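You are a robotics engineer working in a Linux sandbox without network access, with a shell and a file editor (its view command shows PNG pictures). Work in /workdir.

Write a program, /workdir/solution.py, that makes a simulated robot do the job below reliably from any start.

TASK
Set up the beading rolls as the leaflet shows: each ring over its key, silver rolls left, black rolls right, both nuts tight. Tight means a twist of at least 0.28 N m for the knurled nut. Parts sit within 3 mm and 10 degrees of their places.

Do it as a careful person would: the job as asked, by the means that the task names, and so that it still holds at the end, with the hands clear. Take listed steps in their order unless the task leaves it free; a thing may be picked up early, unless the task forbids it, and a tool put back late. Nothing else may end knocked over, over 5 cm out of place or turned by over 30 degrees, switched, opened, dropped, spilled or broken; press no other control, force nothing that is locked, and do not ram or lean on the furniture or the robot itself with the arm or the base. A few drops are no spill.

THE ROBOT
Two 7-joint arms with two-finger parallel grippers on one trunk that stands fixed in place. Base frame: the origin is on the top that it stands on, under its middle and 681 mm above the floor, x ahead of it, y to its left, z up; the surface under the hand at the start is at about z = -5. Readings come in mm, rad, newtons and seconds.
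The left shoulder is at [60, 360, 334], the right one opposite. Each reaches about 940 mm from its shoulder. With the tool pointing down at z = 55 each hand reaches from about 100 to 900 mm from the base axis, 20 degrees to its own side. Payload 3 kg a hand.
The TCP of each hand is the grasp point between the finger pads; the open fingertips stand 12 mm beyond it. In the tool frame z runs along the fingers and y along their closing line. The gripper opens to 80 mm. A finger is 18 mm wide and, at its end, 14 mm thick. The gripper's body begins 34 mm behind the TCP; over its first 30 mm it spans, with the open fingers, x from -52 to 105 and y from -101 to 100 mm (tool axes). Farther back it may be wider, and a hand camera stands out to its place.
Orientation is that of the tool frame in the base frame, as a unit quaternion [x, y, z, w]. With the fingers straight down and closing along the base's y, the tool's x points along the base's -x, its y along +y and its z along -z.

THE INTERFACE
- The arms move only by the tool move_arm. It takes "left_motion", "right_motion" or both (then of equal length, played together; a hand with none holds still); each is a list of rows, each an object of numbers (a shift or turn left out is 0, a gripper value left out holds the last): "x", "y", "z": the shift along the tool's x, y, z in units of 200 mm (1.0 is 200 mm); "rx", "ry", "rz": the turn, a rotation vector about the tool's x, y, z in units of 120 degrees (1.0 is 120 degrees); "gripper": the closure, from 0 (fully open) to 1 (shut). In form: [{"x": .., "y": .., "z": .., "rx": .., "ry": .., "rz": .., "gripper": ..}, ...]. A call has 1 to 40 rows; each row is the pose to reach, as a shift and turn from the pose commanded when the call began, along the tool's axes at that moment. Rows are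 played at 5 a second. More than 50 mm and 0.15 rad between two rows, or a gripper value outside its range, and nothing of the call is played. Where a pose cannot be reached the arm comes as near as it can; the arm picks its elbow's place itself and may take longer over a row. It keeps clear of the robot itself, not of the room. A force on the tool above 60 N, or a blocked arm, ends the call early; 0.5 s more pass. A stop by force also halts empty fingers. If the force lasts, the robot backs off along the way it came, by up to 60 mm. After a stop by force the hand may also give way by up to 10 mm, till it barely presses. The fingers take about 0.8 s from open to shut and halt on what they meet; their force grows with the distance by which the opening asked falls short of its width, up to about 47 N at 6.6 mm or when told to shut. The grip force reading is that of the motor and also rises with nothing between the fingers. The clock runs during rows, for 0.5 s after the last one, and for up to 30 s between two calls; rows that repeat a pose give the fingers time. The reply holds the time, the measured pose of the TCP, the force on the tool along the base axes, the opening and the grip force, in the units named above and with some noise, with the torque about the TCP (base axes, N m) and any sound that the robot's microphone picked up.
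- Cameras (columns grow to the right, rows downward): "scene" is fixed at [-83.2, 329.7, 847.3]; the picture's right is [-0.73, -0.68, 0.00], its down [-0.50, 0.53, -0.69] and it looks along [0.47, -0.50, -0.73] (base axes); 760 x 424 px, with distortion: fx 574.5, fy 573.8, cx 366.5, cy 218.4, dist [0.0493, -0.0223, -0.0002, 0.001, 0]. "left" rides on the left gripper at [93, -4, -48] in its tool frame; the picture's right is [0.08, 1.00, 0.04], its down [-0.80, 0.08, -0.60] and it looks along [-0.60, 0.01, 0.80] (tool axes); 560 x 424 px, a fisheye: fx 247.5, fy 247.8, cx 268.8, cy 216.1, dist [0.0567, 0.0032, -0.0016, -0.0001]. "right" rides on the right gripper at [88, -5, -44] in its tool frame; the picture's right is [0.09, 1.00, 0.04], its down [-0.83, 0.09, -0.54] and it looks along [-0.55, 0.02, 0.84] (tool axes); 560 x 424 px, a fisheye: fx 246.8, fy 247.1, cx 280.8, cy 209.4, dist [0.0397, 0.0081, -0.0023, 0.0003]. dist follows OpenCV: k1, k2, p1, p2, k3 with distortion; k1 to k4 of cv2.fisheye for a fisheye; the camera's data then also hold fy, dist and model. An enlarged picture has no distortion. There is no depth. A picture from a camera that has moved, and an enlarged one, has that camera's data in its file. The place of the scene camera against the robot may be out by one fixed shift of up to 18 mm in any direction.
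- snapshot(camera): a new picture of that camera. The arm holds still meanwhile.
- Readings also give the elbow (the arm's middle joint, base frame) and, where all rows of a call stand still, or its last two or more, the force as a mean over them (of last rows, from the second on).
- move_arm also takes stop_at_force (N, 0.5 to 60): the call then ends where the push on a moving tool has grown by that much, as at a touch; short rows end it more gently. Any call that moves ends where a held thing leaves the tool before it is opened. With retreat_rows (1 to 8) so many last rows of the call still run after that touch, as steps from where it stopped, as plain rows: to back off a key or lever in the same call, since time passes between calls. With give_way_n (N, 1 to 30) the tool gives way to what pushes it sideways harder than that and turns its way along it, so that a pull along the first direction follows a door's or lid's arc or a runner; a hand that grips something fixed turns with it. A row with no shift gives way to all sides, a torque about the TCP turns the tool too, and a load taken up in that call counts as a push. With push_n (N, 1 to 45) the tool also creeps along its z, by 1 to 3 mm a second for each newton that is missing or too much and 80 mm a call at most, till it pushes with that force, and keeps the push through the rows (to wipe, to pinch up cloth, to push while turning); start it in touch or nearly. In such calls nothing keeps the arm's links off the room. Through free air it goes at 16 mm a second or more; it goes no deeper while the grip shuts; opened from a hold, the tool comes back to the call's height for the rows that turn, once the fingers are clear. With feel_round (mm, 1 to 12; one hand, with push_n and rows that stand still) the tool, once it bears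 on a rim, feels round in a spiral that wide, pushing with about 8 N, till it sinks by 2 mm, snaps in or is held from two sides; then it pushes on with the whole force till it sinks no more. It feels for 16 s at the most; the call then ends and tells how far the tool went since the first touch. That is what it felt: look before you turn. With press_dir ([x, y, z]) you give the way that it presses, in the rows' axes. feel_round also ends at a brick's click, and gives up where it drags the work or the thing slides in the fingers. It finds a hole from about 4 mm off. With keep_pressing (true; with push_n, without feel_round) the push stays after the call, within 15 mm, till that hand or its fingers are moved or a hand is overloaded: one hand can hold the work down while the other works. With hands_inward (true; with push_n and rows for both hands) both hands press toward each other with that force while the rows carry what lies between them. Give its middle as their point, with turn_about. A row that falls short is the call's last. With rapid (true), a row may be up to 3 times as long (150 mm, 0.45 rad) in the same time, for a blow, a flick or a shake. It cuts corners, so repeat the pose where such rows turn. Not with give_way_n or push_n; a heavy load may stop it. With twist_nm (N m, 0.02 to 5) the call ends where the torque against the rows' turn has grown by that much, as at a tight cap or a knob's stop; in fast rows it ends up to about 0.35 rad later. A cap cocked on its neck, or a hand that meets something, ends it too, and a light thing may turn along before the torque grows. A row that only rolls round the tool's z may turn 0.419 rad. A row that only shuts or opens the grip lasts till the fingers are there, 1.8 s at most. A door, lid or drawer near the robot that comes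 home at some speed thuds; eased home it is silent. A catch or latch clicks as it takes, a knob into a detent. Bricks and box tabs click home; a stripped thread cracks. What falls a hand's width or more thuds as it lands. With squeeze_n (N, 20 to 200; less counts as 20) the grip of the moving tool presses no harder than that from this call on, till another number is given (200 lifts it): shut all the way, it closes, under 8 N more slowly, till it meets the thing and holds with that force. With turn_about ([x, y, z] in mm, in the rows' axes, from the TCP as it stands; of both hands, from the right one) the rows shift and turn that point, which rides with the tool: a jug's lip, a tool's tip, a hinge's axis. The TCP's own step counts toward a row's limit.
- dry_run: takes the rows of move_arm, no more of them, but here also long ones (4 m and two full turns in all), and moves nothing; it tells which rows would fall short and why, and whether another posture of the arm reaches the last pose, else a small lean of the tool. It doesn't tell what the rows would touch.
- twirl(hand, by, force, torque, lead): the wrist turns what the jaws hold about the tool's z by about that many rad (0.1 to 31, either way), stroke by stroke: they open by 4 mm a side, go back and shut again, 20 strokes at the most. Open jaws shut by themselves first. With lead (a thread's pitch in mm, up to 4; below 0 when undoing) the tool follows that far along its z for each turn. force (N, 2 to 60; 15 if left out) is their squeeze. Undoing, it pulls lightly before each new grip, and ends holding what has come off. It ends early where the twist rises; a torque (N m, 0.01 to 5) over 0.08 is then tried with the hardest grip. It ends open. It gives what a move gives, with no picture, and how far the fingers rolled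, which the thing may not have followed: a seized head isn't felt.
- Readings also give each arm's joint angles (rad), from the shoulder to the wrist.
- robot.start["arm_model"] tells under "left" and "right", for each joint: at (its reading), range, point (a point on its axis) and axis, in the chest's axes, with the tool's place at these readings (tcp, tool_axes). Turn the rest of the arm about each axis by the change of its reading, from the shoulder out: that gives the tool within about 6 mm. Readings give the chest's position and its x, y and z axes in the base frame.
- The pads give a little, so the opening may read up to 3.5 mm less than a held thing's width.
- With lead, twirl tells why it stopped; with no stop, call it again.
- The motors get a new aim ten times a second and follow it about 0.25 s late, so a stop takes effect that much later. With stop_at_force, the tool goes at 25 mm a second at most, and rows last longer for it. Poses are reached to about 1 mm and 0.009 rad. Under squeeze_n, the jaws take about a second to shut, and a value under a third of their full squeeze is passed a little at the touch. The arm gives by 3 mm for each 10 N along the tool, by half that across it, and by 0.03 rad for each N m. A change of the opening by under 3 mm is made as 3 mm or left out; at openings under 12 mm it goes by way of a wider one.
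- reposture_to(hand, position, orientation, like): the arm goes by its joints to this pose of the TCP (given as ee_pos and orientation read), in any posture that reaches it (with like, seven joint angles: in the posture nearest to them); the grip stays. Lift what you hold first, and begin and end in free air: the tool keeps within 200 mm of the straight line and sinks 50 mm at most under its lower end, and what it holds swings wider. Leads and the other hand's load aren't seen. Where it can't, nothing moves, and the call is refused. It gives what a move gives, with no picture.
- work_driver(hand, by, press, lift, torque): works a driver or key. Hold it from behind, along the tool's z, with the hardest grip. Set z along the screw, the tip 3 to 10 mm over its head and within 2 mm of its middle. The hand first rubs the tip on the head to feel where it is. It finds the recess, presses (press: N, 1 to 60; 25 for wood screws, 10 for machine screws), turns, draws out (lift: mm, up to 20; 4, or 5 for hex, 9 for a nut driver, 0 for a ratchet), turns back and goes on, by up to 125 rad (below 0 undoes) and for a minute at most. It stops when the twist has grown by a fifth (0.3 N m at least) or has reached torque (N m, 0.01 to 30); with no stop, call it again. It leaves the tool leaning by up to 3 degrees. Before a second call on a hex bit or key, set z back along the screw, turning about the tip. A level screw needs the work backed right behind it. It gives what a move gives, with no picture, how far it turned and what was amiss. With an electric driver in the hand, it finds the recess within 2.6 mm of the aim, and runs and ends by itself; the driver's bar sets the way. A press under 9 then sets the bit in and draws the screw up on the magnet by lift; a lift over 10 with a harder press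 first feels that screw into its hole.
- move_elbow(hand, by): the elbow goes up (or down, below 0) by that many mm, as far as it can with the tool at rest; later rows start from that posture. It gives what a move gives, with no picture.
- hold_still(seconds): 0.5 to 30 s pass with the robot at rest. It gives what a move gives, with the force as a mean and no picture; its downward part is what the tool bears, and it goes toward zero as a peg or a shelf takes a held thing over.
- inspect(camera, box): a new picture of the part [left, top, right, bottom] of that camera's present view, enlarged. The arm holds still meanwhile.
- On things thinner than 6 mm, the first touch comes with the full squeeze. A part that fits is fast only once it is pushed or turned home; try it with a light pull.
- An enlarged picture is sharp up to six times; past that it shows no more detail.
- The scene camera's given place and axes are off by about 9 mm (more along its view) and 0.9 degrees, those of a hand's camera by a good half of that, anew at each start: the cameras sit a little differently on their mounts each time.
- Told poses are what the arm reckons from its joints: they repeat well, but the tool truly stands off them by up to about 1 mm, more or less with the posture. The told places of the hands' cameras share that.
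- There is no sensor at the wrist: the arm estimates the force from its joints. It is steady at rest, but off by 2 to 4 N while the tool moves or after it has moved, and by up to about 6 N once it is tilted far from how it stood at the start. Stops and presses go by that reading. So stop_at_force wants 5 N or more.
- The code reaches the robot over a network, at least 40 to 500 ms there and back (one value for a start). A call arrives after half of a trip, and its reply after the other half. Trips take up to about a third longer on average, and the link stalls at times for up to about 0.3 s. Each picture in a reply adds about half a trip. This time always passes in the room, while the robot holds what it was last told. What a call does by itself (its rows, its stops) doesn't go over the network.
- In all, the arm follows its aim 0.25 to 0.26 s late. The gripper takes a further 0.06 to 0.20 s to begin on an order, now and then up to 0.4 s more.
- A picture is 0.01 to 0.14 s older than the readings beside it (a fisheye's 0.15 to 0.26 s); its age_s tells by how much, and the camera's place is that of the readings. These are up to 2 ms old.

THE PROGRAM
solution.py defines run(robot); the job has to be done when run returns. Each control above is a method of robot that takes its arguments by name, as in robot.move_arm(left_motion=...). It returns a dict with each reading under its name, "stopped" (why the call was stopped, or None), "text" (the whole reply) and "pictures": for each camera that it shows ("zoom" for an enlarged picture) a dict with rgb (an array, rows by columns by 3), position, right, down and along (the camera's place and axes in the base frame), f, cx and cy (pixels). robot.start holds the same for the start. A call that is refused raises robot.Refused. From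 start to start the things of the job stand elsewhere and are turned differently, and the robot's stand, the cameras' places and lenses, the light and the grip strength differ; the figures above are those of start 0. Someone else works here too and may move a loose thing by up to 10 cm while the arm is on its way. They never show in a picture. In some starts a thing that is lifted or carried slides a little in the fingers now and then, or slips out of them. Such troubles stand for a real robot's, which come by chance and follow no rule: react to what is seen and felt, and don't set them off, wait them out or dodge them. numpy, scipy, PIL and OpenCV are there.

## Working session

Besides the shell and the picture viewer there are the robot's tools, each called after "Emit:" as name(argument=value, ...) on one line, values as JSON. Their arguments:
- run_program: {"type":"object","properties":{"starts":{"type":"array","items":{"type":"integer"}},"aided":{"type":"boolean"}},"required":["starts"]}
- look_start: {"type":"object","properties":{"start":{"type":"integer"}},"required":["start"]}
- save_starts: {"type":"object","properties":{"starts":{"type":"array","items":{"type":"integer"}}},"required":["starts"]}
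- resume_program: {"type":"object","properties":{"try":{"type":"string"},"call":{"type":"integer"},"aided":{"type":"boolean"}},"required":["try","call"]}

Start 0 reads:
t: 0.0
left_ee_pos: [643.4, 163.2, 308.0]
left_orientation: [0.0, 1.0, 0.0, 0.0]
left_ft_force: [0.0, 0.0, 0.0]
left_wrist_torque: [0.0, 0.0, 0.0]
left_gripper_width: 80.0
left_finger_force: 0.0
left_joint angles: [0.237, 0.225, 0.094, 1.84, -0.024, 1.079, 0.34]
left_elbow: [204.1, 317.2, 624.0]
right_ee_pos: [503.9, -287.4, 320.7]
right_orientation: [-0.001, 1.0, -0.001, 0.0]
right_ft_force: [0.0, 0.0, 0.0]
right_wrist_torque: [0.0, 0.0, 0.0]
right_gripper_width: 80.0
right_finger_force: 0.0
right_joint angles: [0.08, -0.281, 0.079, 2.407, 0.023, 1.016, 0.141]
right_elbow: [51.1, -353.9, 660.0]
chest position: [-0.1, 0.1, 334.0]
chest axes: [[1.0, 0.0005, 0.0], [-0.0005, 1.0, 0.0], [0.0, 0.0, 1.0]]
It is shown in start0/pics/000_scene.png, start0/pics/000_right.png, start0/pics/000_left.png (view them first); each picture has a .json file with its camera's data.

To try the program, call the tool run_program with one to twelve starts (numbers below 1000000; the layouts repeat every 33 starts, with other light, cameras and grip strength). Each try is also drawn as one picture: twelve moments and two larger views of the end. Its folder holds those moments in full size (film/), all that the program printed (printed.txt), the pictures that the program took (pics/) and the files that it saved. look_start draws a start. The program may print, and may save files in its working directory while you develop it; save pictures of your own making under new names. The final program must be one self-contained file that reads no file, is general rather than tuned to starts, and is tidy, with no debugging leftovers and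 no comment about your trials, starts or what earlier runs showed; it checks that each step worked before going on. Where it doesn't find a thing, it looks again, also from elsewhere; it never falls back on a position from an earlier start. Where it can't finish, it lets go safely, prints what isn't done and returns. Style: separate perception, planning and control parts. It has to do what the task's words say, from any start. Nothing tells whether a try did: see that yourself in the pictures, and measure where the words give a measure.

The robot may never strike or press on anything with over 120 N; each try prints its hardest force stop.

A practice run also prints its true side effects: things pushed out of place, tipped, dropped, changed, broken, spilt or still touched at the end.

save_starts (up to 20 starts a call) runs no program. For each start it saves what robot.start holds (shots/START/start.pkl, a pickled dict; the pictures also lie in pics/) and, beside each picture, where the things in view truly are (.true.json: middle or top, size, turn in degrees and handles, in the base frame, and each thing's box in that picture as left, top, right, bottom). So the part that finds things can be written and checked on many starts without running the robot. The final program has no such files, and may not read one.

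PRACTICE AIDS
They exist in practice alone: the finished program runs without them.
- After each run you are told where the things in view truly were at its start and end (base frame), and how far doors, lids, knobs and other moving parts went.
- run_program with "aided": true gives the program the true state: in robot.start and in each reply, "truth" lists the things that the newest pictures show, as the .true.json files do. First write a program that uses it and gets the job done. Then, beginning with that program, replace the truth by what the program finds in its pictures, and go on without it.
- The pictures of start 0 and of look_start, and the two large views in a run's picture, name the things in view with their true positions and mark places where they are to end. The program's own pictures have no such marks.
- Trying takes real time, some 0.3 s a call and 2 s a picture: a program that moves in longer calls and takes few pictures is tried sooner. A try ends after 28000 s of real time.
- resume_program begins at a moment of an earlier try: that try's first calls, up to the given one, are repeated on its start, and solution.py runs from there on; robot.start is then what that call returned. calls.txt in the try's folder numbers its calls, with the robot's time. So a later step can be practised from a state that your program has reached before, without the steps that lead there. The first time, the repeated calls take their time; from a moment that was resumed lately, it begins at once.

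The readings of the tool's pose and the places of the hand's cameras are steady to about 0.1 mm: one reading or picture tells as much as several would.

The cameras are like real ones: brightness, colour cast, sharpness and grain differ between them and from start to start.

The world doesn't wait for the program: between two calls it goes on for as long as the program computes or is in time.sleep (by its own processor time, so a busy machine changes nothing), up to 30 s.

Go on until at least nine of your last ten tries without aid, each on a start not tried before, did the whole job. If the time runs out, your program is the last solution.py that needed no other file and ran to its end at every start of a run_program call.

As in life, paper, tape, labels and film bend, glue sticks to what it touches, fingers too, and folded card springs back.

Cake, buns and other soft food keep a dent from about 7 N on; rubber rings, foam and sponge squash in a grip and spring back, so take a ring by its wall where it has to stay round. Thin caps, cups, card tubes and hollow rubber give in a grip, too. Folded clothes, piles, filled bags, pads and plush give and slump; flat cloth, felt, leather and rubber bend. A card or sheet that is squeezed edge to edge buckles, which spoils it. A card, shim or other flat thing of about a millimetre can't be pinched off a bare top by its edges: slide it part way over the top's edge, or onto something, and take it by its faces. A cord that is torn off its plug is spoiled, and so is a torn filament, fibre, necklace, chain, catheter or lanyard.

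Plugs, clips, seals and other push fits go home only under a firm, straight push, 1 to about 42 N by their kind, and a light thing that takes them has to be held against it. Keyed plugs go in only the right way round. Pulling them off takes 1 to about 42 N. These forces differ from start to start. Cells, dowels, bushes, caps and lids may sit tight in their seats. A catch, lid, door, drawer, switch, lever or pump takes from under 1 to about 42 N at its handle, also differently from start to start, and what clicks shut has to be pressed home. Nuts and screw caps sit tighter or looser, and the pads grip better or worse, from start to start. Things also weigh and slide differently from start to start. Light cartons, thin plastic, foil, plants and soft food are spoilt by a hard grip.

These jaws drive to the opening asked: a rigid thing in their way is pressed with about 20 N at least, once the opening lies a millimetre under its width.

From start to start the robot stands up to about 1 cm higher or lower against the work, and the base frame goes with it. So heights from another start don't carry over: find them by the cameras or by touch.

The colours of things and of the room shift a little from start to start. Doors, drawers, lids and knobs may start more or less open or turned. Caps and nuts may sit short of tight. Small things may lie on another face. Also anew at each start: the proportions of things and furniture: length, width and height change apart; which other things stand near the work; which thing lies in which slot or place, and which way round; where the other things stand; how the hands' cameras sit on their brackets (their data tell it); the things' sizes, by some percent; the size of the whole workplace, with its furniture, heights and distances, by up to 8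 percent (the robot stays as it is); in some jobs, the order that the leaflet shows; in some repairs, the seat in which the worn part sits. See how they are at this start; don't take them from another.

```bash
cd /workdir; ls -laR . | head -50; cat start0/pics/*.json; nproc; free -g; python3 -c "import cv2, scipy, numpy; print(cv2.__version__, scipy.__version__, numpy.__version__)"; pip list 2>/dev/null
```

```text
.:
total 16
drwxr-xr-x  4 agent agent 4096 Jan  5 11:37 .
drwxr-xr-x 22 root  root  4096 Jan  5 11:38 ..
drwxr-xr-x  2 agent agent 4096 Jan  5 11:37 pics
drwxr-xr-x  3 agent agent 4096 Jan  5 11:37 start0

./pics:
total 8
drwxr-xr-x 2 agent agent 4096 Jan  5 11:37 .
drwxr-xr-x 4 agent agent 4096 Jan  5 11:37 ..

./start0:
total 12
drwxr-xr-x 3 agent agent 4096 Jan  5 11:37 .
drwxr-xr-x 4 agent agent 4096 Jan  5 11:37 ..
drwxr-xr-x 2 agent agent 4096 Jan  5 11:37 pics

./start0/pics:
total 968
drwxr-xr-x 2 agent agent   4096 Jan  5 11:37 .
drwxr-xr-x 3 agent agent   4096 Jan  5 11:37 ..
-rw-r--r-- 1 agent agent    271 Jan  1  1970 000_left.json
-rw-r--r-- 1 agent agent 264924 Jan  1  1970 000_left.png
-rw-r--r-- 1 agent agent    273 Jan  1  1970 000_right.json
-rw-r--r-- 1 agent agent 283811 Jan  1  1970 000_right.png
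-rw-r--r-- 1 agent agent    274 Jan  1  1970 000_scene.json
-rw-r--r-- 1 agent agent 415895 Jan  1  1970 000_scene.png
{"position": [550.7, 160.8, 355.3], "right": [-0.0769, 0.9962, -0.0392], "down": [0.7954, 0.085, 0.6001], "along": [0.6013, 0.015, -0.7989], "f": 247.5, "cx": 268.8, "cy": 216.1, "fy": 247.8, "dist": [0.0567, 0.0032, -0.0016, -0.0001], "model": "fisheye", "age_s": 0.205}{"position": [414.9, -292.1, 365.6], "right": [-0.0884, 0.9953, -0.0383], "down": [0.8331, 0.0949, 0.5449], "along": [0.5461, 0.0162, -0.8377], "f": 246.8, "cx": 280.8, "cy": 209.4, "fy": 247.1, "dist": [0.0397, 0.0081, -0.0023, 0.0003], "model": "fisheye", "age_s": 0.219}{"position": [-83.2, 329.7, 847.3], "right": [-0.7305, -0.6829, 0.0], "down": [-0.4972, 0.5319, -0.6855], "along": [0.4681, -0.5007, -0.7281], "f": 574.5, "cx": 366.5, "cy": 218.4, "fy": 573.8, "dist": [0.0493, -0.0223, -0.0002, 0.001, 0], "model": "radial", "age_s": 0.048}2
               total        used        free      shared  buff/cache   available
Mem:               3           0           3           0           0           3
Swap:              0           0           0
4.12.0 1.16.1 2.3.5
```

View /workdir/start0/pics/000_scene.png

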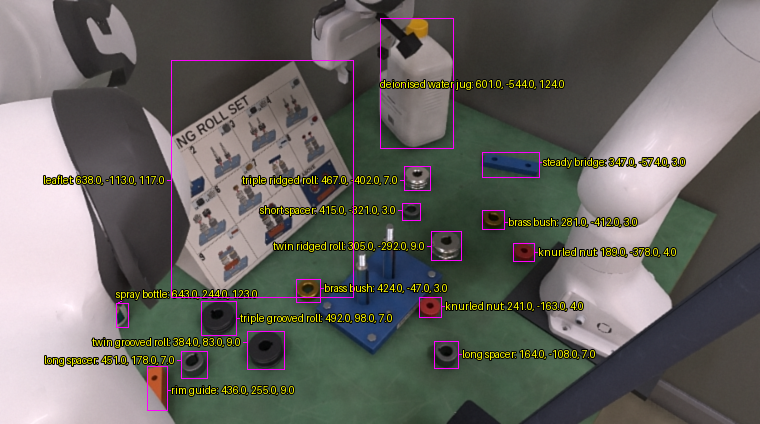

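View /workdir/start0/pics/000_right.png

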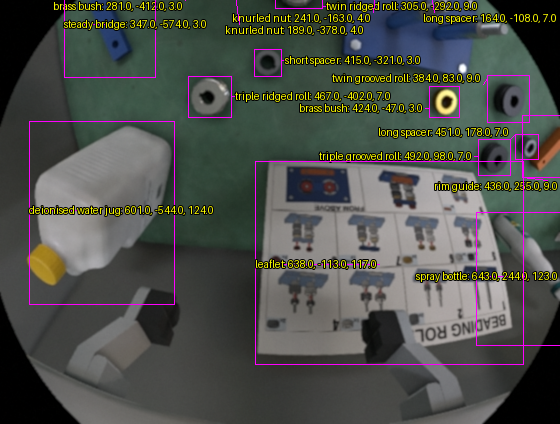

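View /workdir/start0/pics/000_left.png

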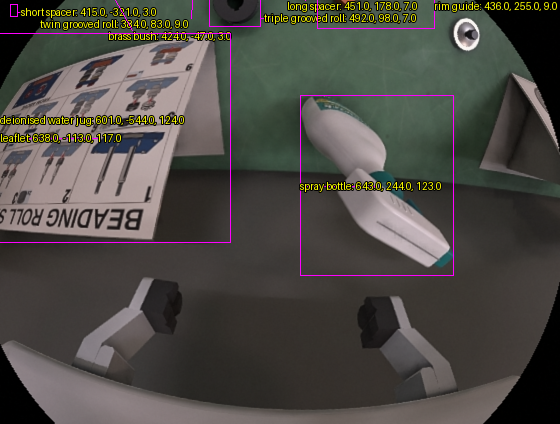

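Emit:
save_starts(starts=[0,1,2,3,4,5,6,7,8,9,10,11,12,13,14,15,16,17,18,19])

```text
shots/0: start.pkl, pics/000_scene.true.json, pics/000_right.true.json, pics/000_left.true.json
shots/1: start.pkl, pics/000_scene.true.json, pics/000_right.true.json, pics/000_left.true.json
shots/2: start.pkl, pics/000_scene.true.json, pics/000_right.true.json, pics/000_left.true.json
shots/3: start.pkl, pics/000_scene.true.json, pics/000_right.true.json, pics/000_left.true.json
shots/4: start.pkl, pics/000_scene.true.json, pics/000_right.true.json, pics/000_left.true.json
shots/5: start.pkl, pics/000_scene.true.json, pics/000_right.true.json, pics/000_left.true.json
shots/6: start.pkl, pics/000_scene.true.json, pics/000_right.true.json, pics/000_left.true.json
shots/7: start.pkl, pics/000_scene.true.json, pics/000_right.true.json, pics/000_left.true.json
shots/8: start.pkl, pics/000_scene.true.json, pics/000_right.true.json, pics/000_left.true.json
shots/9: start.pkl, pics/000_scene.true.json, pics/000_right.true.json, pics/000_left.true.json
shots/10: start.pkl, pics/000_scene.true.json, pics/000_right.true.json, pics/000_left.true.json
shots/11: start.pkl, pics/000_scene.true.json, pics/000_right.true.json, pics/000_left.true.json
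shots/12: start.pkl, pics/000_scene.true.json, pics/000_right.true.json, pics/000_left.true.json
shots/13: start.pkl, pics/000_scene.true.json, pics/000_right.true.json, pics/000_left.true.json
shots/14: start.pkl, pics/000_scene.true.json, pics/000_right.true.json, pics/000_left.true.json
shots/15: start.pkl, pics/000_scene.true.json, pics/000_right.true.json, pics/000_left.true.json
shots/16: start.pkl, pics/000_scene.true.json, pics/000_right.true.json, pics/000_left.true.json
shots/17: start.pkl, pics/000_scene.true.json, pics/000_right.true.json, pics/000_left.true.json
shots/18: start.pkl, pics/000_scene.true.json, pics/000_right.true.json, pics/000_left.true.json
shots/19: start.pkl, pics/000_scene.true.json, pics/000_right.true.json, pics/000_left.true.json
```

Emit:
look_start(start=1)

```text
t: 0.0
left_ee_pos: [609.5, 155.4, 351.2]
left_orientation: [-0.001, 1.0, 0.0, 0.0]
left_ft_force: [0.0, 0.0, 0.0]
left_wrist_torque: [0.0, 0.0, 0.0]
left_gripper_width: 80.0
left_finger_force: 0.0
left_joint angles: [0.293, 0.103, 0.065, 1.89, -0.007, 1.15, 0.363]
left_elbow: [168.0, 322.2, 639.9]
right_ee_pos: [451.4, -301.9, 321.9]
right_orientation: [-0.001, 1.0, 0.0, 0.0]
right_ft_force: [0.0, 0.0, 0.0]
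right_wrist_torque: [0.0, 0.0, 0.0]
right_gripper_width: 80.0
right_finger_force: 0.1
right_joint angles: [0.07, -0.456, 0.073, 2.56, 0.037, 1.035, 0.117]
right_elbow: [-5.3, -359.0, 654.0]
chest position: [0.3, -0.1, 334.0]
chest axes: [[1.0, 0.0004, 0.0], [-0.0004, 1.0, 0.0], [0.0, 0.0, 1.0]]
pictures: runs/002_start1/pics/000_scene.png, runs/002_start1/pics/000_right.png, runs/002_start1/pics/000_left.png
```

View /workdir/runs/002_start1/pics/000_scene.png

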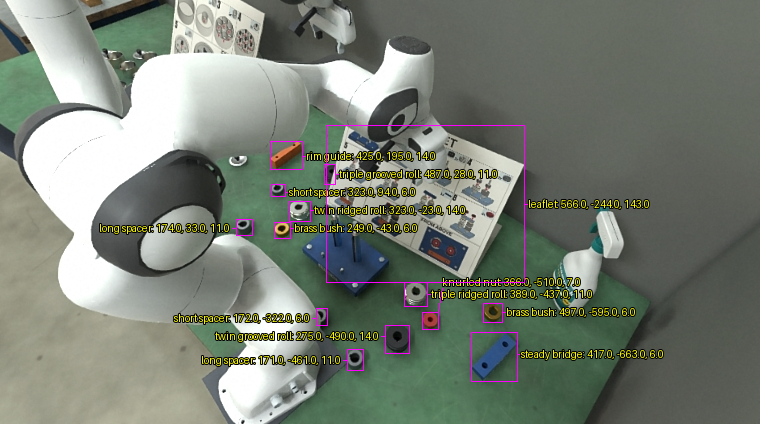

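```bash
cd /workdir; mkdir -p dev view; cat > dev/mont.py <<'E'
import pickle,cv2,numpy as np,sys
def mont(ims,cols,scale=1):
    h=max(i.shape[0] for i in ims);w=max(i.shape[1] for i in ims)
    rows=(len(ims)+cols-1)//cols
    M=np.zeros((rows*h,cols*w,3),np.uint8)
    for k,i in enumerate(ims):
        if i.ndim==2:i=np.dstack([i]*3)
        M[k//cols*h:k//cols*h+i.shape[0],k%cols*w:k%cols*w+i.shape[1]]=i
    return cv2.resize(M,None,fx=scale,fy=scale,interpolation=cv2.INTER_AREA if scale<1 else cv2.INTER_CUBIC) if scale!=1 else M
if __name__=='__main__':
    ims=[pickle.load(open(f'shots/{s}/start.pkl','rb'))['pictures']['scene']['rgb'][...,::-1] for s in range(2,11)]
    cv2.imwrite('view/m.png',mont(ims,3,0.85))
E
python3 dev/mont.py; python3 - <<'E'
import json,pickle
for s in range(20):
    T={}
    for c in ['scene','left','right']:
        for t in json.load(open(f'/workdir/shots/{s}/pics/000_{c}.true.json'))['things']:
            T[(t['name'],tuple(t['centre']))]=t
    d=pickle.load(open(f'/workdir/shots/{s}/start.pkl','rb'))
    print(s,d['pictures']['scene']['position'],d['left_ee_pos'],d['right_ee_pos'],d['chest position'])
    if s<4:
      for k,t in sorted(T.items()): print('   ',t['name'],t['centre'],t['size'],t['yaw'],t['tilt'],t['foot_top_z'])
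E
```

```text
0 [-83.2 329.7 847.3] [643.4, 163.2, 308.0] [503.9, -287.4, 320.7] [-0.1, 0.1, 334.0]
    brass bush [281.0, -412.0, 3.0] [39.0, 39.0, 14.0] 80.0 0 [-5.0, 10.0]
    brass bush [424.0, -47.0, 3.0] [39.0, 39.0, 14.0] -140.0 0 [-5.0, 10.0]
    deionised water jug [601.0, -544.0, 124.0] [161.0, 112.0, 257.0] -20.0 0 [-5.0, 252.0]
    knurled nut [189.0, -378.0, 4.0] [36.0, 36.0, 16.0] 69.0 0 [-5.0, 12.0]
    knurled nut [241.0, -163.0, 4.0] [36.0, 36.0, 16.0] -114.0 0 [-5.0, 12.0]
    leaflet [638.0, -113.0, 117.0] [377.0, 179.0, 243.0] -85.0 0 [-5.0, 238.0]
    long spacer [164.0, -108.0, 7.0] [35.0, 35.0, 24.0] 125.0 0 [-5.0, 19.0]
    long spacer [451.0, 178.0, 7.0] [35.0, 35.0, 24.0] 20.0 0 [-5.0, 19.0]
    rim guide [436.0, 255.0, 9.0] [109.0, 22.0, 27.0] -34.0 0 [-5.0, 23.0]
    short spacer [415.0, -321.0, 3.0] [35.0, 35.0, 14.0] 150.0 0 [-5.0, 10.0]
    spray bottle [643.0, 244.0, 123.0] [105.0, 55.0, 255.0] -114.0 0 [-5.0, 251.0]
    steady bridge [347.0, -574.0, 3.0] [115.0, 32.0, 14.0] 25.0 0 [-5.0, 10.0]
    triple grooved roll [492.0, 98.0, 7.0] [54.0, 53.0, 24.0] 103.0 0 [-5.0, 19.0]
    triple ridged roll [467.0, -402.0, 7.0] [52.0, 52.0, 24.0] -20.0 0 [-5.0, 19.0]
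    twin grooved roll [384.0, 83.0, 9.0] [54.0, 53.0, 27.0] -33.0 0 [-5.0, 23.0]
    twin ridged roll [305.0, -292.0, 9.0] [53.0, 53.0, 27.0] 5.0 0 [-5.0, 23.0]
1 [   2.2 -734.6  975.9] [609.5, 155.4, 351.2] [451.4, -301.9, 321.9] [0.3, -0.1, 334.0]
    brass bush [249.0, -43.0, 6.0] [40.0, 40.0, 18.0] -24.0 0 [-3.0, 15.0]
    brass bush [497.0, -595.0, 6.0] [40.0, 40.0, 18.0] 126.0 0 [-3.0, 15.0]
    knurled nut [366.0, -510.0, 7.0] [36.0, 36.0, 20.0] 97.0 0 [-3.0, 17.0]
    leaflet [566.0, -244.0, 143.0] [473.0, 220.0, 293.0] -76.0 0 [-3.0, 289.0]
    long spacer [171.0, -461.0, 11.0] [36.0, 36.0, 30.0] -155.0 0 [-3.0, 26.0]
    long spacer [174.0, 33.0, 11.0] [36.0, 36.0, 30.0] -126.0 0 [-3.0, 26.0]
    rim guide [425.0, 195.0, 14.0] [111.0, 22.0, 34.0] -172.0 0 [-3.0, 31.0]
    short spacer [172.0, -322.0, 6.0] [36.0, 36.0, 18.0] -23.0 0 [-3.0, 15.0]
    short spacer [323.0, 94.0, 6.0] [36.0, 36.0, 18.0] 168.0 0 [-3.0, 15.0]
    steady bridge [417.0, -663.0, 6.0] [117.0, 32.0, 18.0] -1.0 0 [-3.0, 15.0]
    triple grooved roll [487.0, 28.0, 11.0] [55.0, 54.0, 30.0] 39.0 0 [-3.0, 26.0]
    triple ridged roll [389.0, -437.0, 11.0] [53.0, 53.0, 30.0] 152.0 0 [-3.0, 26.0]
    twin grooved roll [275.0, -490.0, 14.0] [55.0, 54.0, 34.0] -43.0 0 [-3.0, 31.0]
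    twin ridged roll [323.0, -23.0, 14.0] [54.0, 54.0, 34.0] 74.0 0 [-3.0, 31.0]
2 [-91.1 -30.4 864.4] [555.2, -71.1, 338.3] [392.9, -523.1, 328.6] [0.0, 0.2, 334.0]
    brass bush [235.0, -517.0, 7.0] [35.0, 35.0, 15.0] -130.0 0 [-1.0, 14.0]
    brass bush [301.0, 128.0, 7.0] [35.0, 35.0, 15.0] 128.0 0 [-1.0, 14.0]
    deionised water jug [603.0, -548.0, 127.0] [160.0, 111.0, 255.0] 121.0 0 [-1.0, 254.0]
    knurled nut [244.0, -441.0, 8.0] [32.0, 32.0, 17.0] -149.0 0 [-1.0, 16.0]
    knurled nut [422.0, -327.0, 8.0] [32.0, 32.0, 17.0] 41.0 0 [-1.0, 16.0]
    leaflet [575.0, -119.0, 119.0] [406.0, 185.0, 240.0] -89.0 0 [-1.0, 239.0]
    long spacer [412.0, -183.0, 11.0] [32.0, 32.0, 25.0] -89.0 0 [-1.0, 24.0]
    long spacer [467.0, 209.0, 11.0] [32.0, 32.0, 25.0] 119.0 0 [-1.0, 24.0]
    rim guide [308.0, 207.0, 13.0] [99.0, 20.0, 29.0] -65.0 0 [-1.0, 28.0]
    short spacer [129.0, -68.0, 7.0] [32.0, 32.0, 15.0] -30.0 0 [-1.0, 14.0]
    short spacer [266.0, -300.0, 7.0] [32.0, 32.0, 15.0] -80.0 0 [-1.0, 14.0]
    steady bridge [413.0, -463.0, 7.0] [104.0, 29.0, 15.0] -144.0 0 [-1.0, 14.0]
    triple grooved roll [478.0, 141.0, 11.0] [49.0, 48.0, 25.0] 113.0 0 [-1.0, 24.0]
    triple ridged roll [367.0, -249.0, 11.0] [47.0, 47.0, 25.0] -152.0 0 [-1.0, 24.0]
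    twin grooved roll [178.0, -193.0, 13.0] [49.0, 48.0, 29.0] -50.0 0 [-1.0, 28.0]
    twin ridged roll [417.0, 69.0, 13.0] [48.0, 48.0, 29.0] -130.0 0 [-1.0, 28.0]
3 [-80.1   6.3 868.2] [519.7, 293.3, 342.0] [477.1, -88.4, 319.1] [0.1, -0.0, 334.0]
    brass bush [371.0, -109.0, -1.0] [39.0, 39.0, 16.0] -171.0 0 [-9.0, 7.0]
    brass bush [387.0, -262.0, -1.0] [39.0, 39.0, 16.0] -173.0 0 [-9.0, 7.0]
    deionised water jug [549.0, 449.0, 118.0] [160.0, 111.0, 255.0] -52.0 0 [-9.0, 246.0]
    knurled nut [109.0, -53.0, 0.0] [36.0, 36.0, 18.0] 168.0 0 [-9.0, 9.0]
    knurled nut [388.0, 215.0, 0.0] [36.0, 36.0, 18.0] 116.0 0 [-9.0, 9.0]
    leaflet [550.0, 26.0, 119.0] [421.0, 192.0, 256.0] -86.0 0 [-9.0, 247.0]
    long spacer [165.0, 71.0, 4.0] [35.0, 35.0, 26.0] 146.0 0 [-9.0, 17.0]
    long spacer [533.0, -309.0, 4.0] [35.0, 35.0, 26.0] -143.0 0 [-9.0, 17.0]
    rim guide [336.0, 363.0, 6.0] [109.0, 22.0, 30.0] 124.0 0 [-9.0, 21.0]
    short spacer [211.0, 257.0, -1.0] [35.0, 35.0, 16.0] -33.0 0 [-9.0, 7.0]
    short spacer [396.0, -35.0, -1.0] [35.0, 35.0, 16.0] 98.0 0 [-9.0, 7.0]
    steady bridge [325.0, -273.0, -1.0] [115.0, 32.0, 16.0] 77.0 0 [-9.0, 7.0]
    triple grooved roll [173.0, 139.0, 4.0] [53.0, 53.0, 26.0] -70.0 0 [-9.0, 17.0]
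    triple ridged roll [190.0, -185.0, 4.0] [52.0, 52.0, 26.0] 108.0 0 [-9.0, 17.0]
    twin grooved roll [154.0, -125.0, 6.0] [53.0, 53.0, 30.0] -87.0 0 [-9.0, 21.0]
    twin ridged roll [321.0, 200.0, 6.0] [53.0, 52.0, 30.0] -155.0 0 [-9.0, 21.0]
4 [-7.0000e-01 -7.5000e+00  1.0992e+03] [526.6, 51.0, 405.1] [546.3, -397.6, 376.7] [0.1, -0.0, 333.9]
5 [ 1.0000e+00 -4.8800e+01  1.0701e+03] [517.7, 170.3, 358.9] [572.1, -303.1, 383.0] [-0.0, -0.1, 333.9]
6 [  56.2 -121.8 1118.8] [483.7, 35.7, 398.4] [479.0, -410.4, 326.2] [0.2, 0.0, 333.9]
7 [ -15.2   -6.7 1145.6] [586.2, 187.6, 356.8] [551.5, -278.5, 353.8] [-0.1, 0.1, 334.0]
8 [ 18.7 232.5 810.5] [521.7, -40.0, 355.6] [404.8, -511.8, 399.1] [-0.1, 0.1, 334.0]
9 [-1163.1  2196.1  1194.1] [440.6, 334.1, 394.1] [635.9, -127.0, 365.4] [0.1, -0.0, 334.0]
10 [ -34.6  -81.7 1079.9] [531.8, 59.3, 325.8] [465.1, -365.6, 343.8] [0.2, 0.0, 334.2]
11 [  22.9 -217.3 1111.7] [532.8, -53.0, 318.5] [402.1, -484.4, 385.0] [-0.1, -0.0, 334.1]
12 [-85.5 -15.4 864.9] [644.7, 261.8, 413.8] [521.5, -188.5, 341.6] [0.2, -0.0, 334.0]
13 [-92.2  -1.2 859. ] [590.6, 349.1, 365.3] [602.7, -217.4, 401.5] [-0.0, 0.0, 334.0]
14 [  -8.   -16.6 1133.4] [526.4, 191.3, 319.5] [593.6, -314.2, 337.3] [-0.1, 0.1, 334.2]
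15 [  22.7  -95.1 1122.8] [621.1, 176.5, 333.6] [591.7, -295.5, 418.0] [0.1, 0.0, 334.0]
16 [-83.3  -6.5 865.6] [564.9, 265.5, 397.7] [624.8, -251.1, 413.3] [-0.0, 0.1, 333.9]
17 [ 46.7 735.  720.5] [493.3, 316.4, 317.3] [668.1, -93.3, 315.1] [0.0, -0.1, 334.2]
18 [139.8 791.8 743. ] [592.2, 26.0, 314.8] [694.4, -360.3, 315.8] [-0.0, -0.0, 334.3]
19 [1.0000e-01 1.5260e+02 1.1601e+03] [451.4, 497.4, 313.4] [485.2, -25.1, 405.7] [-0.1, -0.0, 333.9]
```

View /workdir/view/m.png

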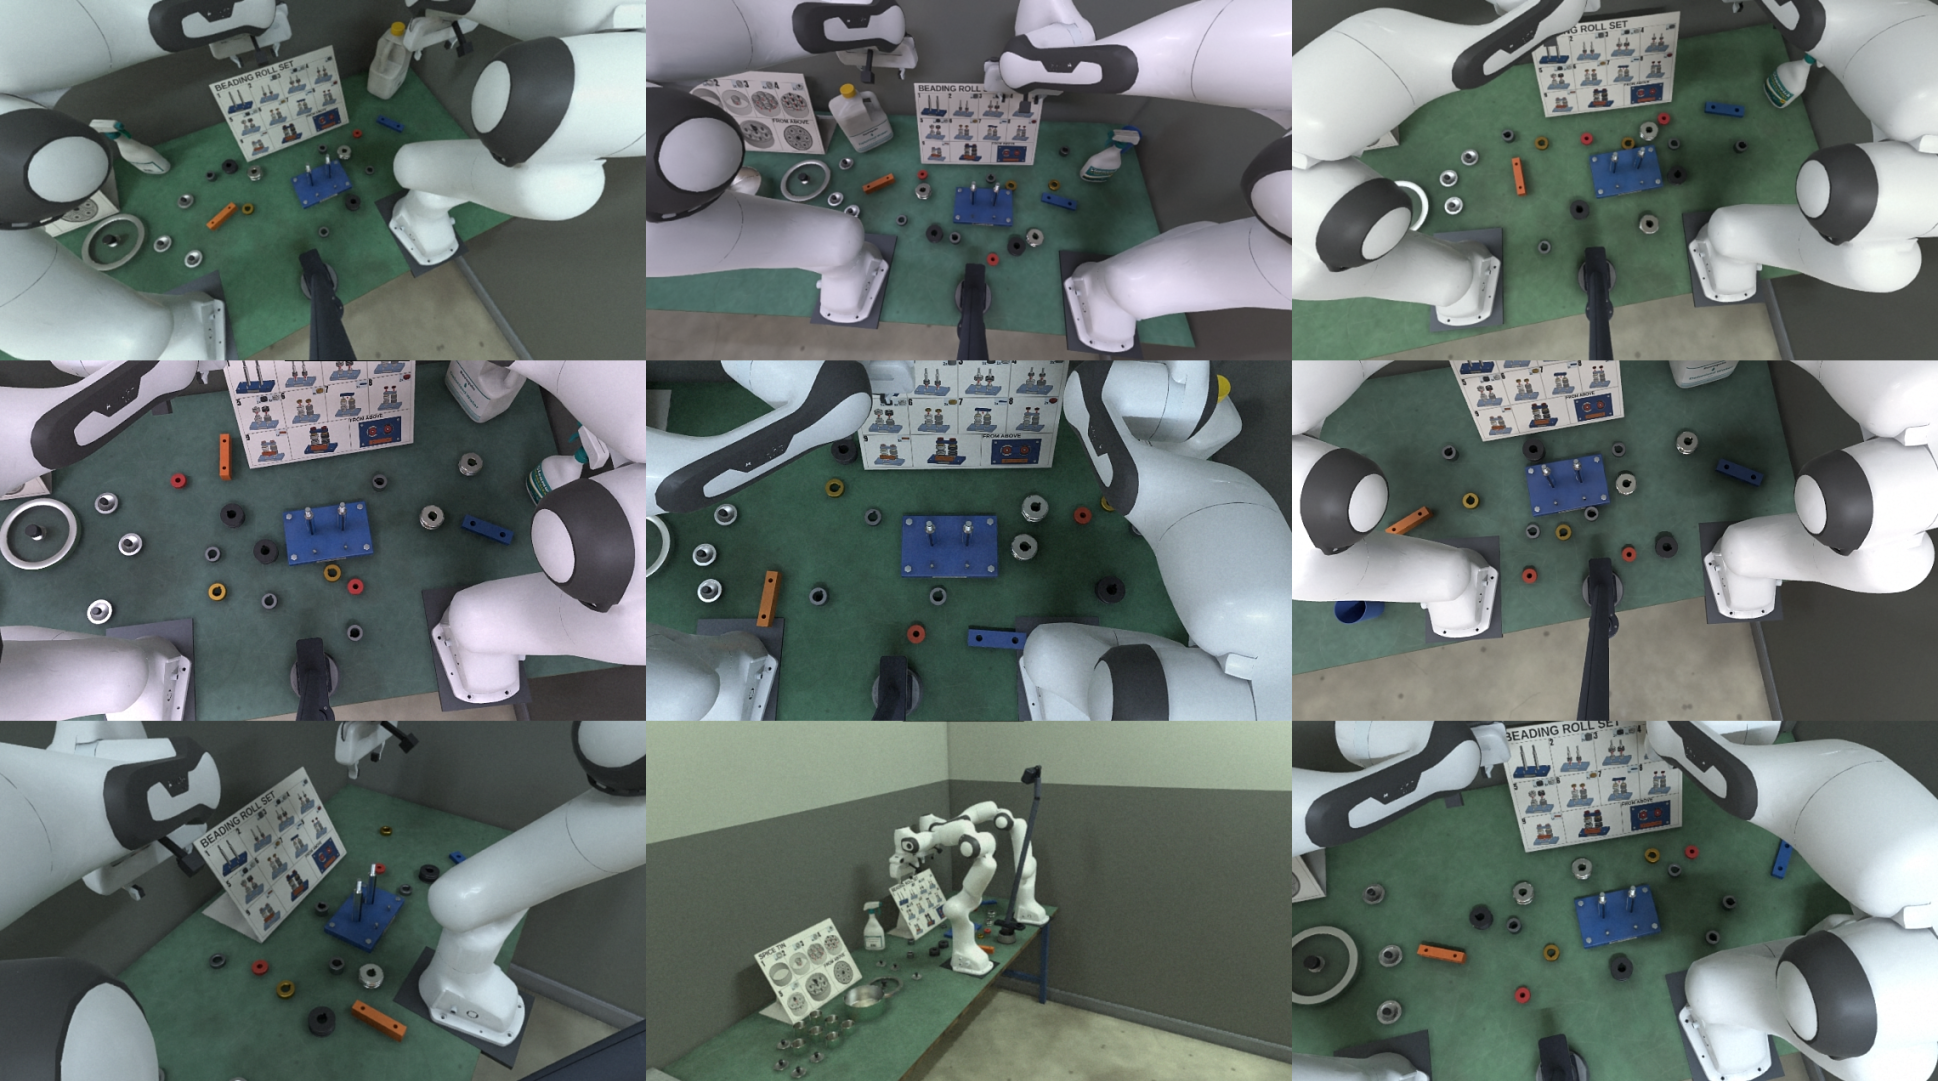

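Emit:
save_starts(starts=[20,21,22,23,24,25,26,27,28,29,30,31,32,33,34,35])

```text
shots/20: start.pkl, pics/000_scene.true.json, pics/000_right.true.json, pics/000_left.true.json
shots/21: start.pkl, pics/000_scene.true.json, pics/000_right.true.json, pics/000_left.true.json
shots/22: start.pkl, pics/000_scene.true.json, pics/000_right.true.json, pics/000_left.true.json
shots/23: start.pkl, pics/000_scene.true.json, pics/000_right.true.json, pics/000_left.true.json
shots/24: start.pkl, pics/000_scene.true.json, pics/000_right.true.json, pics/000_left.true.json
shots/25: start.pkl, pics/000_scene.true.json, pics/000_right.true.json, pics/000_left.true.json
shots/26: start.pkl, pics/000_scene.true.json, pics/000_right.true.json, pics/000_left.true.json
shots/27: start.pkl, pics/000_scene.true.json, pics/000_right.true.json, pics/000_left.true.json
shots/28: start.pkl, pics/000_scene.true.json, pics/000_right.true.json, pics/000_left.true.json
shots/29: start.pkl, pics/000_scene.true.json, pics/000_right.true.json, pics/000_left.true.json
shots/30: start.pkl, pics/000_scene.true.json, pics/000_right.true.json, pics/000_left.true.json
shots/31: start.pkl, pics/000_scene.true.json, pics/000_right.true.json, pics/000_left.true.json
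shots/32: start.pkl, pics/000_scene.true.json, pics/000_right.true.json, pics/000_left.true.json
shots/33: start.pkl, pics/000_scene.true.json, pics/000_right.true.json, pics/000_left.true.json
shots/34: start.pkl, pics/000_scene.true.json, pics/000_right.true.json, pics/000_left.true.json
shots/35: start.pkl, pics/000_scene.true.json, pics/000_right.true.json, pics/000_left.true.json
```

```bash
cd /workdir; cat > solution.py <<'E'
import numpy as np, cv2, json
def run(robot):
    print(json.dumps(robot.start.get('truth'))[:3000])
    print([a for a in dir(robot) if not a.startswith('_')])
    r=robot.snapshot(camera='scene')
    tr=r['truth']
    print(type(tr))
    things=tr if isinstance(tr,list) else tr.get('scene',tr)
    if isinstance(things,dict): things=things['things']
    b=[t for t in things if t['name']=='leaflet'][0]['box']
    print(b)
    if isinstance(b,dict): b=b['scene']
    r=robot.inspect(camera='scene',box=b)
    print(r['text'],{k:(v if k!='rgb' else v.shape) for k,v in r['pictures']['zoom'].items()})
    mx=(b[0]+b[2])//2; my=(b[1]+b[3])//2
    for bb in ([b[0],b[1],mx,my],[mx,b[1],b[2],my],[b[0],my,mx,b[3]],[mx,my,b[2],b[3]]):
        r=robot.inspect(camera='scene',box=bb)
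        print(r['t'] if 't' in r else None,{k:(v if k!='rgb' else v.shape) for k,v in r['pictures']['zoom'].items()})
E
python3 - <<'E'
import json,pickle,numpy as np,collections
A=collections.defaultdict(list)
for s in range(36):
    T={}
    for c in ['scene','left','right']:
        for t in json.load(open(f'/workdir/shots/{s}/pics/000_{c}.true.json'))['things']:
            T[(t['name'],tuple(t['centre']))]=t
    for t in T.values(): A[t['name']].append(t['centre']+t['size']+[t['tilt'],t['yaw']]+t['foot_top_z'])
    if s in(0,33,1,34): print(s,sorted([(t['name'],t['centre'],t['size']) for t in T.values()])[:4])
for k,v in A.items():
    v=np.array(v);print(k,len(v),v.min(0),v.max(0))
E
```

```text
0 [('brass bush', [281.0, -412.0, 3.0], [39.0, 39.0, 14.0]), ('brass bush', [424.0, -47.0, 3.0], [39.0, 39.0, 14.0]), ('deionised water jug', [601.0, -544.0, 124.0], [161.0, 112.0, 257.0]), ('knurled nut', [189.0, -378.0, 4.0], [36.0, 36.0, 16.0])]
1 [('brass bush', [249.0, -43.0, 6.0], [40.0, 40.0, 18.0]), ('brass bush', [497.0, -595.0, 6.0], [40.0, 40.0, 18.0]), ('knurled nut', [366.0, -510.0, 7.0], [36.0, 36.0, 20.0]), ('leaflet', [566.0, -244.0, 143.0], [473.0, 220.0, 293.0])]
33 [('brass bush', [281.0, -412.0, 3.0], [39.0, 39.0, 14.0]), ('brass bush', [424.0, -47.0, 3.0], [39.0, 39.0, 14.0]), ('deionised water jug', [601.0, -544.0, 124.0], [161.0, 112.0, 257.0]), ('knurled nut', [189.0, -378.0, 4.0], [36.0, 36.0, 16.0])]
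34 [('brass bush', [249.0, -43.0, 6.0], [40.0, 40.0, 18.0]), ('brass bush', [497.0, -595.0, 6.0], [40.0, 40.0, 18.0]), ('cup lid', [402.0, 355.0, 10.0], [56.0, 54.0, 27.0]), ('knurled nut', [120.0, -113.0, 7.0], [36.0, 36.0, 20.0])]
long spacer 72 [  80. -557.    2.   32.   32.   23.    0. -176.  -10.   14.] [638. 442.  13.  39.  39.  30.   0. 177.   0.  27.]
triple ridged roll 36 [  81. -472.    2.   47.   47.   23.    0. -167.  -10.   14.] [543. 340.  13.  58.  58.  30.   0. 165.   0.  27.]
short spacer 70 [  76. -754.   -2.   32.   32.   14.    0. -178.  -10.    5.] [558. 420.   8.  39.  39.  18.   0. 171.   0.  16.]
twin ridged roll 36 [ 132. -650.    4.   48.   48.   26.    0. -173.  -10.   18.] [452. 357.  15.  59.  59.  34.   0. 167.   0.  32.]
brass bush 72 [  80. -841.   -2.   35.   35.   14.    0. -176.  -10.    5.] [634. 416.   8.  44.  44.  18.   0. 176.   0.  16.]
triple grooved roll 36 [  97. -317.    2.   49.   48.   23.    0. -161.  -10.   14.] [560. 300.  13.  60.  60.  30.   0. 159.   0.  27.]
twin grooved roll 35 [  77. -704.    4.   49.   48.   26.    0. -159.  -10.   18.] [514. 354.  15.  60.  60.  34.   0. 143.   0.  32.]
steady bridge 36 [ 108. -813.   -2.  104.   29.   14.    0. -170.  -10.    5.] [ 570. -206.    8.  130.   36.   18.    0.  156.    0.   16.]
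rim guide 36 [  16. -192.    4.   99.   20.   26.    0. -179.  -10.   18.] [587. 483.  15. 123.  25.  34.   0. 124.   0.  32.]
knurled nut 71 [  48. -677.   -1.   32.   32.   16.    0. -174.  -10.    7.] [565. 279.   9.  40.  40.  21.   0. 177.   0.  19.]
spray bottle 9 [ 263. -601.  120.  105.   55.  255.    0. -160.  -10.  250.] [661. 458. 144. 118.  62. 288.   0. 123.   0. 287.]
leaflet 33 [ 486. -443.  104.  364.  168.  226.    0.  -98.  -10.  217.] [715. 117. 146. 473. 220. 296.   0. -76.   0. 294.]
deionised water jug 10 [ 540. -621.  118.  160.  111.  255.    0. -156.   -9.  246.] [645. 449. 138. 179. 124. 286.   0. 121.  -1. 281.]
cup lid 9 [356.  19.   3.  50.  48.  24.   0.  44. -10.  15.] [502. 575.  13.  56.  54.  28.   0. 141.  -1.  27.]
plastic cup 7 [ 258. -473.   43.   68.   67.   93.    0. -103.   -8.   90.] [733. 386.  53.  78.  76. 106.   0. 158.   0. 106.]
```

Emit:
run_program(starts=[2], aided=true)

```text
start 2: the program crashed; ended at 0 s after 1 calls; force stops 0; side effects: none; picture: runs/004_start2/film.png
truly, at the start (base frame, mm): long spacer middle [412.0, -183.0, 11.0], turned -89.0 degrees; triple ridged roll middle [367.0, -249.0, 11.0], turned -152.0 degrees; short spacer middle [266.0, -300.0, 7.0], turned -80.0 degrees; twin ridged roll middle [417.0, 69.0, 13.0], turned -130.0 degrees; brass bush middle [301.0, 128.0, 7.0], turned 128.0 degrees; long spacer middle [467.0, 209.0, 11.0], turned 119.0 degrees; triple grooved roll middle [478.0, 141.0, 11.0], turned 113.0 degrees; short spacer middle [129.0, -68.0, 7.0], turned -30.0 degrees; twin grooved roll middle [178.0, -193.0, 13.0], turned -50.0 degrees; brass bush middle [235.0, -517.0, 7.0], turned -130.0 degrees; steady bridge middle [413.0, -463.0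, 7.0], turned -144.0 degrees; rim guide middle [308.0, 207.0, 13.0], turned -65.0 degrees; knurled nut middle [244.0, -441.0, 8.0], turned -149.0 degrees; knurled nut middle [422.0, -327.0, 8.0], turned 41.0 degrees; leaflet middle [575.0, -119.0, 119.0], turned -89.0 degrees; deionised water jug middle [603.0, -548.0, 127.0], turned 121.0 degrees
truly, at the end (base frame, mm): long spacer middle [412.0, -183.0, 11.0], turned -89.0 degrees; triple ridged roll middle [367.0, -249.0, 11.0], turned -152.0 degrees; short spacer middle [266.0, -300.0, 7.0], turned -80.0 degrees; twin ridged roll middle [417.0, 69.0, 13.0], turned -130.0 degrees; brass bush middle [301.0, 128.0, 7.0], turned 128.0 degrees; long spacer middle [467.0, 209.0, 11.0], turned 119.0 degrees; triple grooved roll middle [478.0, 141.0, 11.0], turned 113.0 degrees; short spacer middle [129.0, -68.0, 7.0], turned -30.0 degrees; twin grooved roll middle [178.0, -193.0, 13.0], turned -50.0 degrees; brass bush middle [235.0, -517.0, 7.0], turned -130.0 degrees; steady bridge middle [413.0, -463.0, 7.0], turned -144.0 degrees; rim guide middle [308.0, 207.0, 13.0], turned -65.0 degrees; knurled nut middle [244.0, -441.0, 8.0], turned -149.0 degrees; knurled nut middle [422.0, -327.0, 8.0], turned 41.0 degrees; leaflet middle [575.0, -119.0, 119.0], turned -89.0 degrees; deionised water jug middle [603.0, -548.0, 127.0], turned 121.0 degrees
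0, "foot_top_z": [-1.0, 24.0]}, {"name": "short spacer", "centre": [266.0, -300.0, 7.0], "size": [32.0, 32.0, 15.0], "yaw": -80.0, "tilt": 0, "foot_top_z": [-1.0, 14.0]}, {"name": "twin ridged roll", "centre": [417.0, 69.0, 13.0], "size": [48.0, 48.0, 29.0], "yaw": -130.0, "tilt": 0, "foot_top_z": [-1.0, 28.0]}, {"name": "brass bush", "centre": [301.0, 128.0, 7.0], "size": [35.0, 35.0, 15.0], "yaw": 128.0, "tilt": 0, "foot_top_z": [-1.0, 14.0]}, {"name": "long spacer", "centre": [467.0, 209.0, 11.0], "size": [32.0, 32.0, 25.0], "yaw": 119.0, "tilt": 0, "foot_top_z": [-1.0, 24.0]}, {"name": "triple grooved roll", "centre": [478.0, 141.0, 11.0], "size": [49.0, 48.0, 25.0], "yaw": 113.0, "tilt": 0, "foot_top_z": [-1.0, 24.0]}, {"name": "short spacer", "centre": [129.0, -68.0, 7.0], "size": [32.0, 32.0, 15.0], "yaw": -30.0, "tilt": 0, "foot_top_z": [-1.0, 14.0]}, {"name": "twin grooved roll", "centre": [178.0, -193.0, 13.0], "size": [49.0, 48.0, 29.0], "yaw": -50.0, "tilt": 0, "foot_top_z": [-1.0, 28.0]}, {"name": "brass bush", "centre": [235.0, -517.0, 7.0], "size": [35.0, 35.0, 15.0], "yaw": -130.0, "tilt": 0, "foot_top_z": [-1.0, 14.0]}, {"name": "steady bridge", "centre": [413.0, -463.0, 7.0], "size": [104.0, 29.0, 15.0], "yaw": -144.0, "tilt": 0, "foot_top_z": [-1.0, 14.0]}, {"name": "rim guide", "centre": [308.0, 207.0, 13.0], "size": [99.0, 20.0, 29.0], "yaw": -65.0, "tilt": 0, "foot_top_z": [-1.0, 28.0]}, {"name": "knurled nut", "centre": [244.0, -441.0, 8.0], "size": [32.0, 32.0, 17.0], "yaw": -149.0, "tilt": 0, "foot_top_z": [-1.0, 16.0]}, {"name": "knurled nut", "centre": [422.0, -327.0, 8.0], "size": [32.0, 32.0, 17.0], "yaw": 41.0, "tilt": 0, "foot_top_z": [-1.0, 16.0]}, {"name": "leaflet", "centre": [575.0, -119.0, 119.0], "size": [406.0, 185.0, 240.0], "yaw":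 -89.0, "tilt": 0, "foot_top_z": [-1.0, 239.0]}, {"name": "deionised water jug", "centre": [603.0, -548.0, 127.0], "size": [160.0, 111.0, 255.0], "yaw": 121.0, "tilt": 0, "foot_top_z": [-1.0, 254.0], "handles": [[570.0, -492.0, 159.0]]}]
['Refused', 'start']
<class 'list'>
Traceback (most recent call last):
  File "solution.py", line 10, in run
    b=[t for t in things if t['name']=='leaflet'][0]['box']
      ~~~~~~~~~~~~~~~~~~~~~~~~~~~~~~~~~~~~~~~~~~~~~~^^^^^^^
KeyError: 'box'
```

```bash
cd /workdir; python3 -c "
import json
print([t['box'] for t in json.load(open('shots/2/pics/000_scene.true.json'))['things'] if t['name']=='leaflet'])"; cat > solution.py <<'E'
import numpy as np, cv2, json
def run(robot):
    b=[243,50,415,195]
    r=robot.inspect(camera='scene',box=b)
    print(r['text'],{k:(v if k!='rgb' else v.shape) for k,v in r['pictures']['zoom'].items()})
    mx=(b[0]+b[2])//2; my=(b[1]+b[3])//2
    for bb in ([b[0],b[1],mx,my],[mx,b[1],b[2],my],[b[0],my,mx,b[3]],[mx,my,b[2],b[3]],[335,165,425,255]):
        r=robot.inspect(camera='scene',box=bb)
        print(r['t'] if 't' in r else None,{k:(v if k!='rgb' else v.shape) for k,v in r['pictures']['zoom'].items()})
E
```

```text
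[[245, 52, 410, 191]]
```

Emit:
run_program(starts=[2], aided=true)

```text
start 2: the program ran to its end; ended at 1 s after 6 calls; force stops 0; side effects: none; picture: runs/005_start2/film.png
truly, at the start (base frame, mm): long spacer middle [412.0, -183.0, 11.0], turned -89.0 degrees; triple ridged roll middle [367.0, -249.0, 11.0], turned -152.0 degrees; short spacer middle [266.0, -300.0, 7.0], turned -80.0 degrees; twin ridged roll middle [417.0, 69.0, 13.0], turned -130.0 degrees; brass bush middle [301.0, 128.0, 7.0], turned 128.0 degrees; long spacer middle [467.0, 209.0, 11.0], turned 119.0 degrees; triple grooved roll middle [478.0, 141.0, 11.0], turned 113.0 degrees; short spacer middle [129.0, -68.0, 7.0], turned -30.0 degrees; twin grooved roll middle [178.0, -193.0, 13.0], turned -50.0 degrees; brass bush middle [235.0, -517.0, 7.0], turned -130.0 degrees; steady bridge middle [413.0, -463.0, 7.0], turned -144.0 degrees; rim guide middle [308.0, 207.0, 13.0], turned -65.0 degrees; knurled nut middle [244.0, -441.0, 8.0], turned -149.0 degrees; knurled nut middle [422.0, -327.0, 8.0], turned 41.0 degrees; leaflet middle [575.0, -119.0, 119.0], turned -89.0 degrees; deionised water jug middle [603.0, -548.0, 127.0], turned 121.0 degrees
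truly, at the end (base frame, mm): long spacer middle [412.0, -183.0, 11.0], turned -89.0 degrees; triple ridged roll middle [367.0, -249.0, 11.0], turned -152.0 degrees; short spacer middle [266.0, -300.0, 7.0], turned -80.0 degrees; twin ridged roll middle [417.0, 69.0, 13.0], turned -130.0 degrees; brass bush middle [301.0, 128.0, 7.0], turned 128.0 degrees; long spacer middle [467.0, 209.0, 11.0], turned 119.0 degrees; triple grooved roll middle [478.0, 141.0, 11.0], turned 113.0 degrees; short spacer middle [129.0, -68.0, 7.0], turned -30.0 degrees; twin grooved roll middle [178.0, -193.0, 13.0], turned -50.0 degrees; brass bush middle [235.0, -517.0, 7.0], turned -130.0 degrees; steady bridge middle [413.0, -463.0, 7.0], turned -144.0 degrees; rim guide middle [308.0, 207.0, 13.0], turned -65.0 degrees; knurled nut middle [244.0, -441.0, 8.0], turned -149.0 degrees; knurled nut middle [422.0, -327.0, 8.0], turned 41.0 degrees; leaflet middle [575.0, -119.0, 119.0], turned -89.0 degrees; deionised water jug middle [603.0, -548.0, 127.0], turned 121.0 degrees
2.93 times; it has an f, cx and cy of its own {'position': array([-91.1, -30.4, 864.4]), 'right': array([-0.404 , -0.9148,  0.    ]), 'down': array([-0.8226,  0.3633, -0.4374]), 'along': array([ 0.4001, -0.1767, -0.8993]), 'f': 943.2, 'cx': 568.5, 'cy': 460.7, 'age_s': 0.047, 'rgb': (422, 760, 3)}
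None {'position': array([-91.1, -30.4, 864.4]), 'right': array([-0.404 , -0.9148,  0.    ]), 'down': array([-0.8226,  0.3633, -0.4374]), 'along': array([ 0.4001, -0.1767, -0.8993]), 'f': 1901.4, 'cx': 1010.5, 'cy': 926.9, 'age_s': 0.023, 'rgb': (422, 760, 3)}
None {'position': array([-91.1, -30.4, 864.4]), 'right': array([-0.404 , -0.9148,  0.    ]), 'down': array([-0.8226,  0.3633, -0.4374]), 'along': array([ 0.4001, -0.1767, -0.8993]), 'f': 1912.2, 'cx': 510.5, 'cy': 934.2, 'age_s': 0.02, 'rgb': (422, 760, 3)}
None {'position': array([-91.1, -30.4, 864.4]), 'right': array([-0.404 , -0.9148,  0.    ]), 'down': array([-0.8226,  0.3633, -0.4374]), 'along': array([ 0.4001, -0.1767, -0.8993]), 'f': 1861.4, 'cx': 1000.0, 'cy': 499.0, 'age_s': 0.029, 'rgb': (422, 760, 3)}
None {'position': array([-91.1, -30.4, 864.4]), 'right': array([-0.404 , -0.9148,  0.    ]), 'down': array([-0.8226,  0.3633, -0.4374]), 'along': array([ 0.4001, -0.1767, -0.8993]), 'f': 1859.3, 'cx': 507.1, 'cy': 499.3, 'age_s': 0.049, 'rgb': (422, 760, 3)}
None {'position': array([-91.1, -30.4, 864.4]), 'right': array([-0.404 , -0.9148,  0.    ]), 'down': array([-0.8226,  0.3633, -0.4374]), 'along': array([ 0.4001, -0.1767, -0.8993]), 'f': 1505.8, 'cx': 445.7, 'cy': 203.6, 'age_s': 0.035, 'rgb': (422, 760, 3)}
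```

```bash
cd /workdir; ls runs/005_start2 runs/005_start2/*/; cat runs/005_start2/calls.txt; python3 -c "
import sys,glob,cv2;sys.path.insert(0,'dev')
from mont import mont
cv2.imwrite('view/m.png',mont([cv2.imread(f) for f in sorted(glob.glob('runs/005_start2/pics/*zoom*.png'))],2,1.2))"
```

```text
runs/005_start2:
calls.txt
film
film.png
pics
printed.txt
solution.py

runs/005_start2/film/:
00_0s.png
01_0s.png
02_0s.png
03_0s.png
04_0s.png
05_0s.png
06_1s.png
07_1s.png
08_1s.png
09_1s.png
10_1s.png
11_1s.png

runs/005_start2/pics/:
000_left.json
000_left.png
000_right.json
000_right.png
000_scene.json
000_scene.png
001_zoom.json
001_zoom.png
002_zoom.json
002_zoom.png
003_zoom.json
003_zoom.png
004_zoom.json
004_zoom.png
005_zoom.json
005_zoom.png
006_zoom.json
006_zoom.png
1 0.1 s inspect
2 0.2 s inspect
3 0.3 s inspect
4 0.5 s inspect
5 0.6 s inspect
6 0.7 s inspect
```

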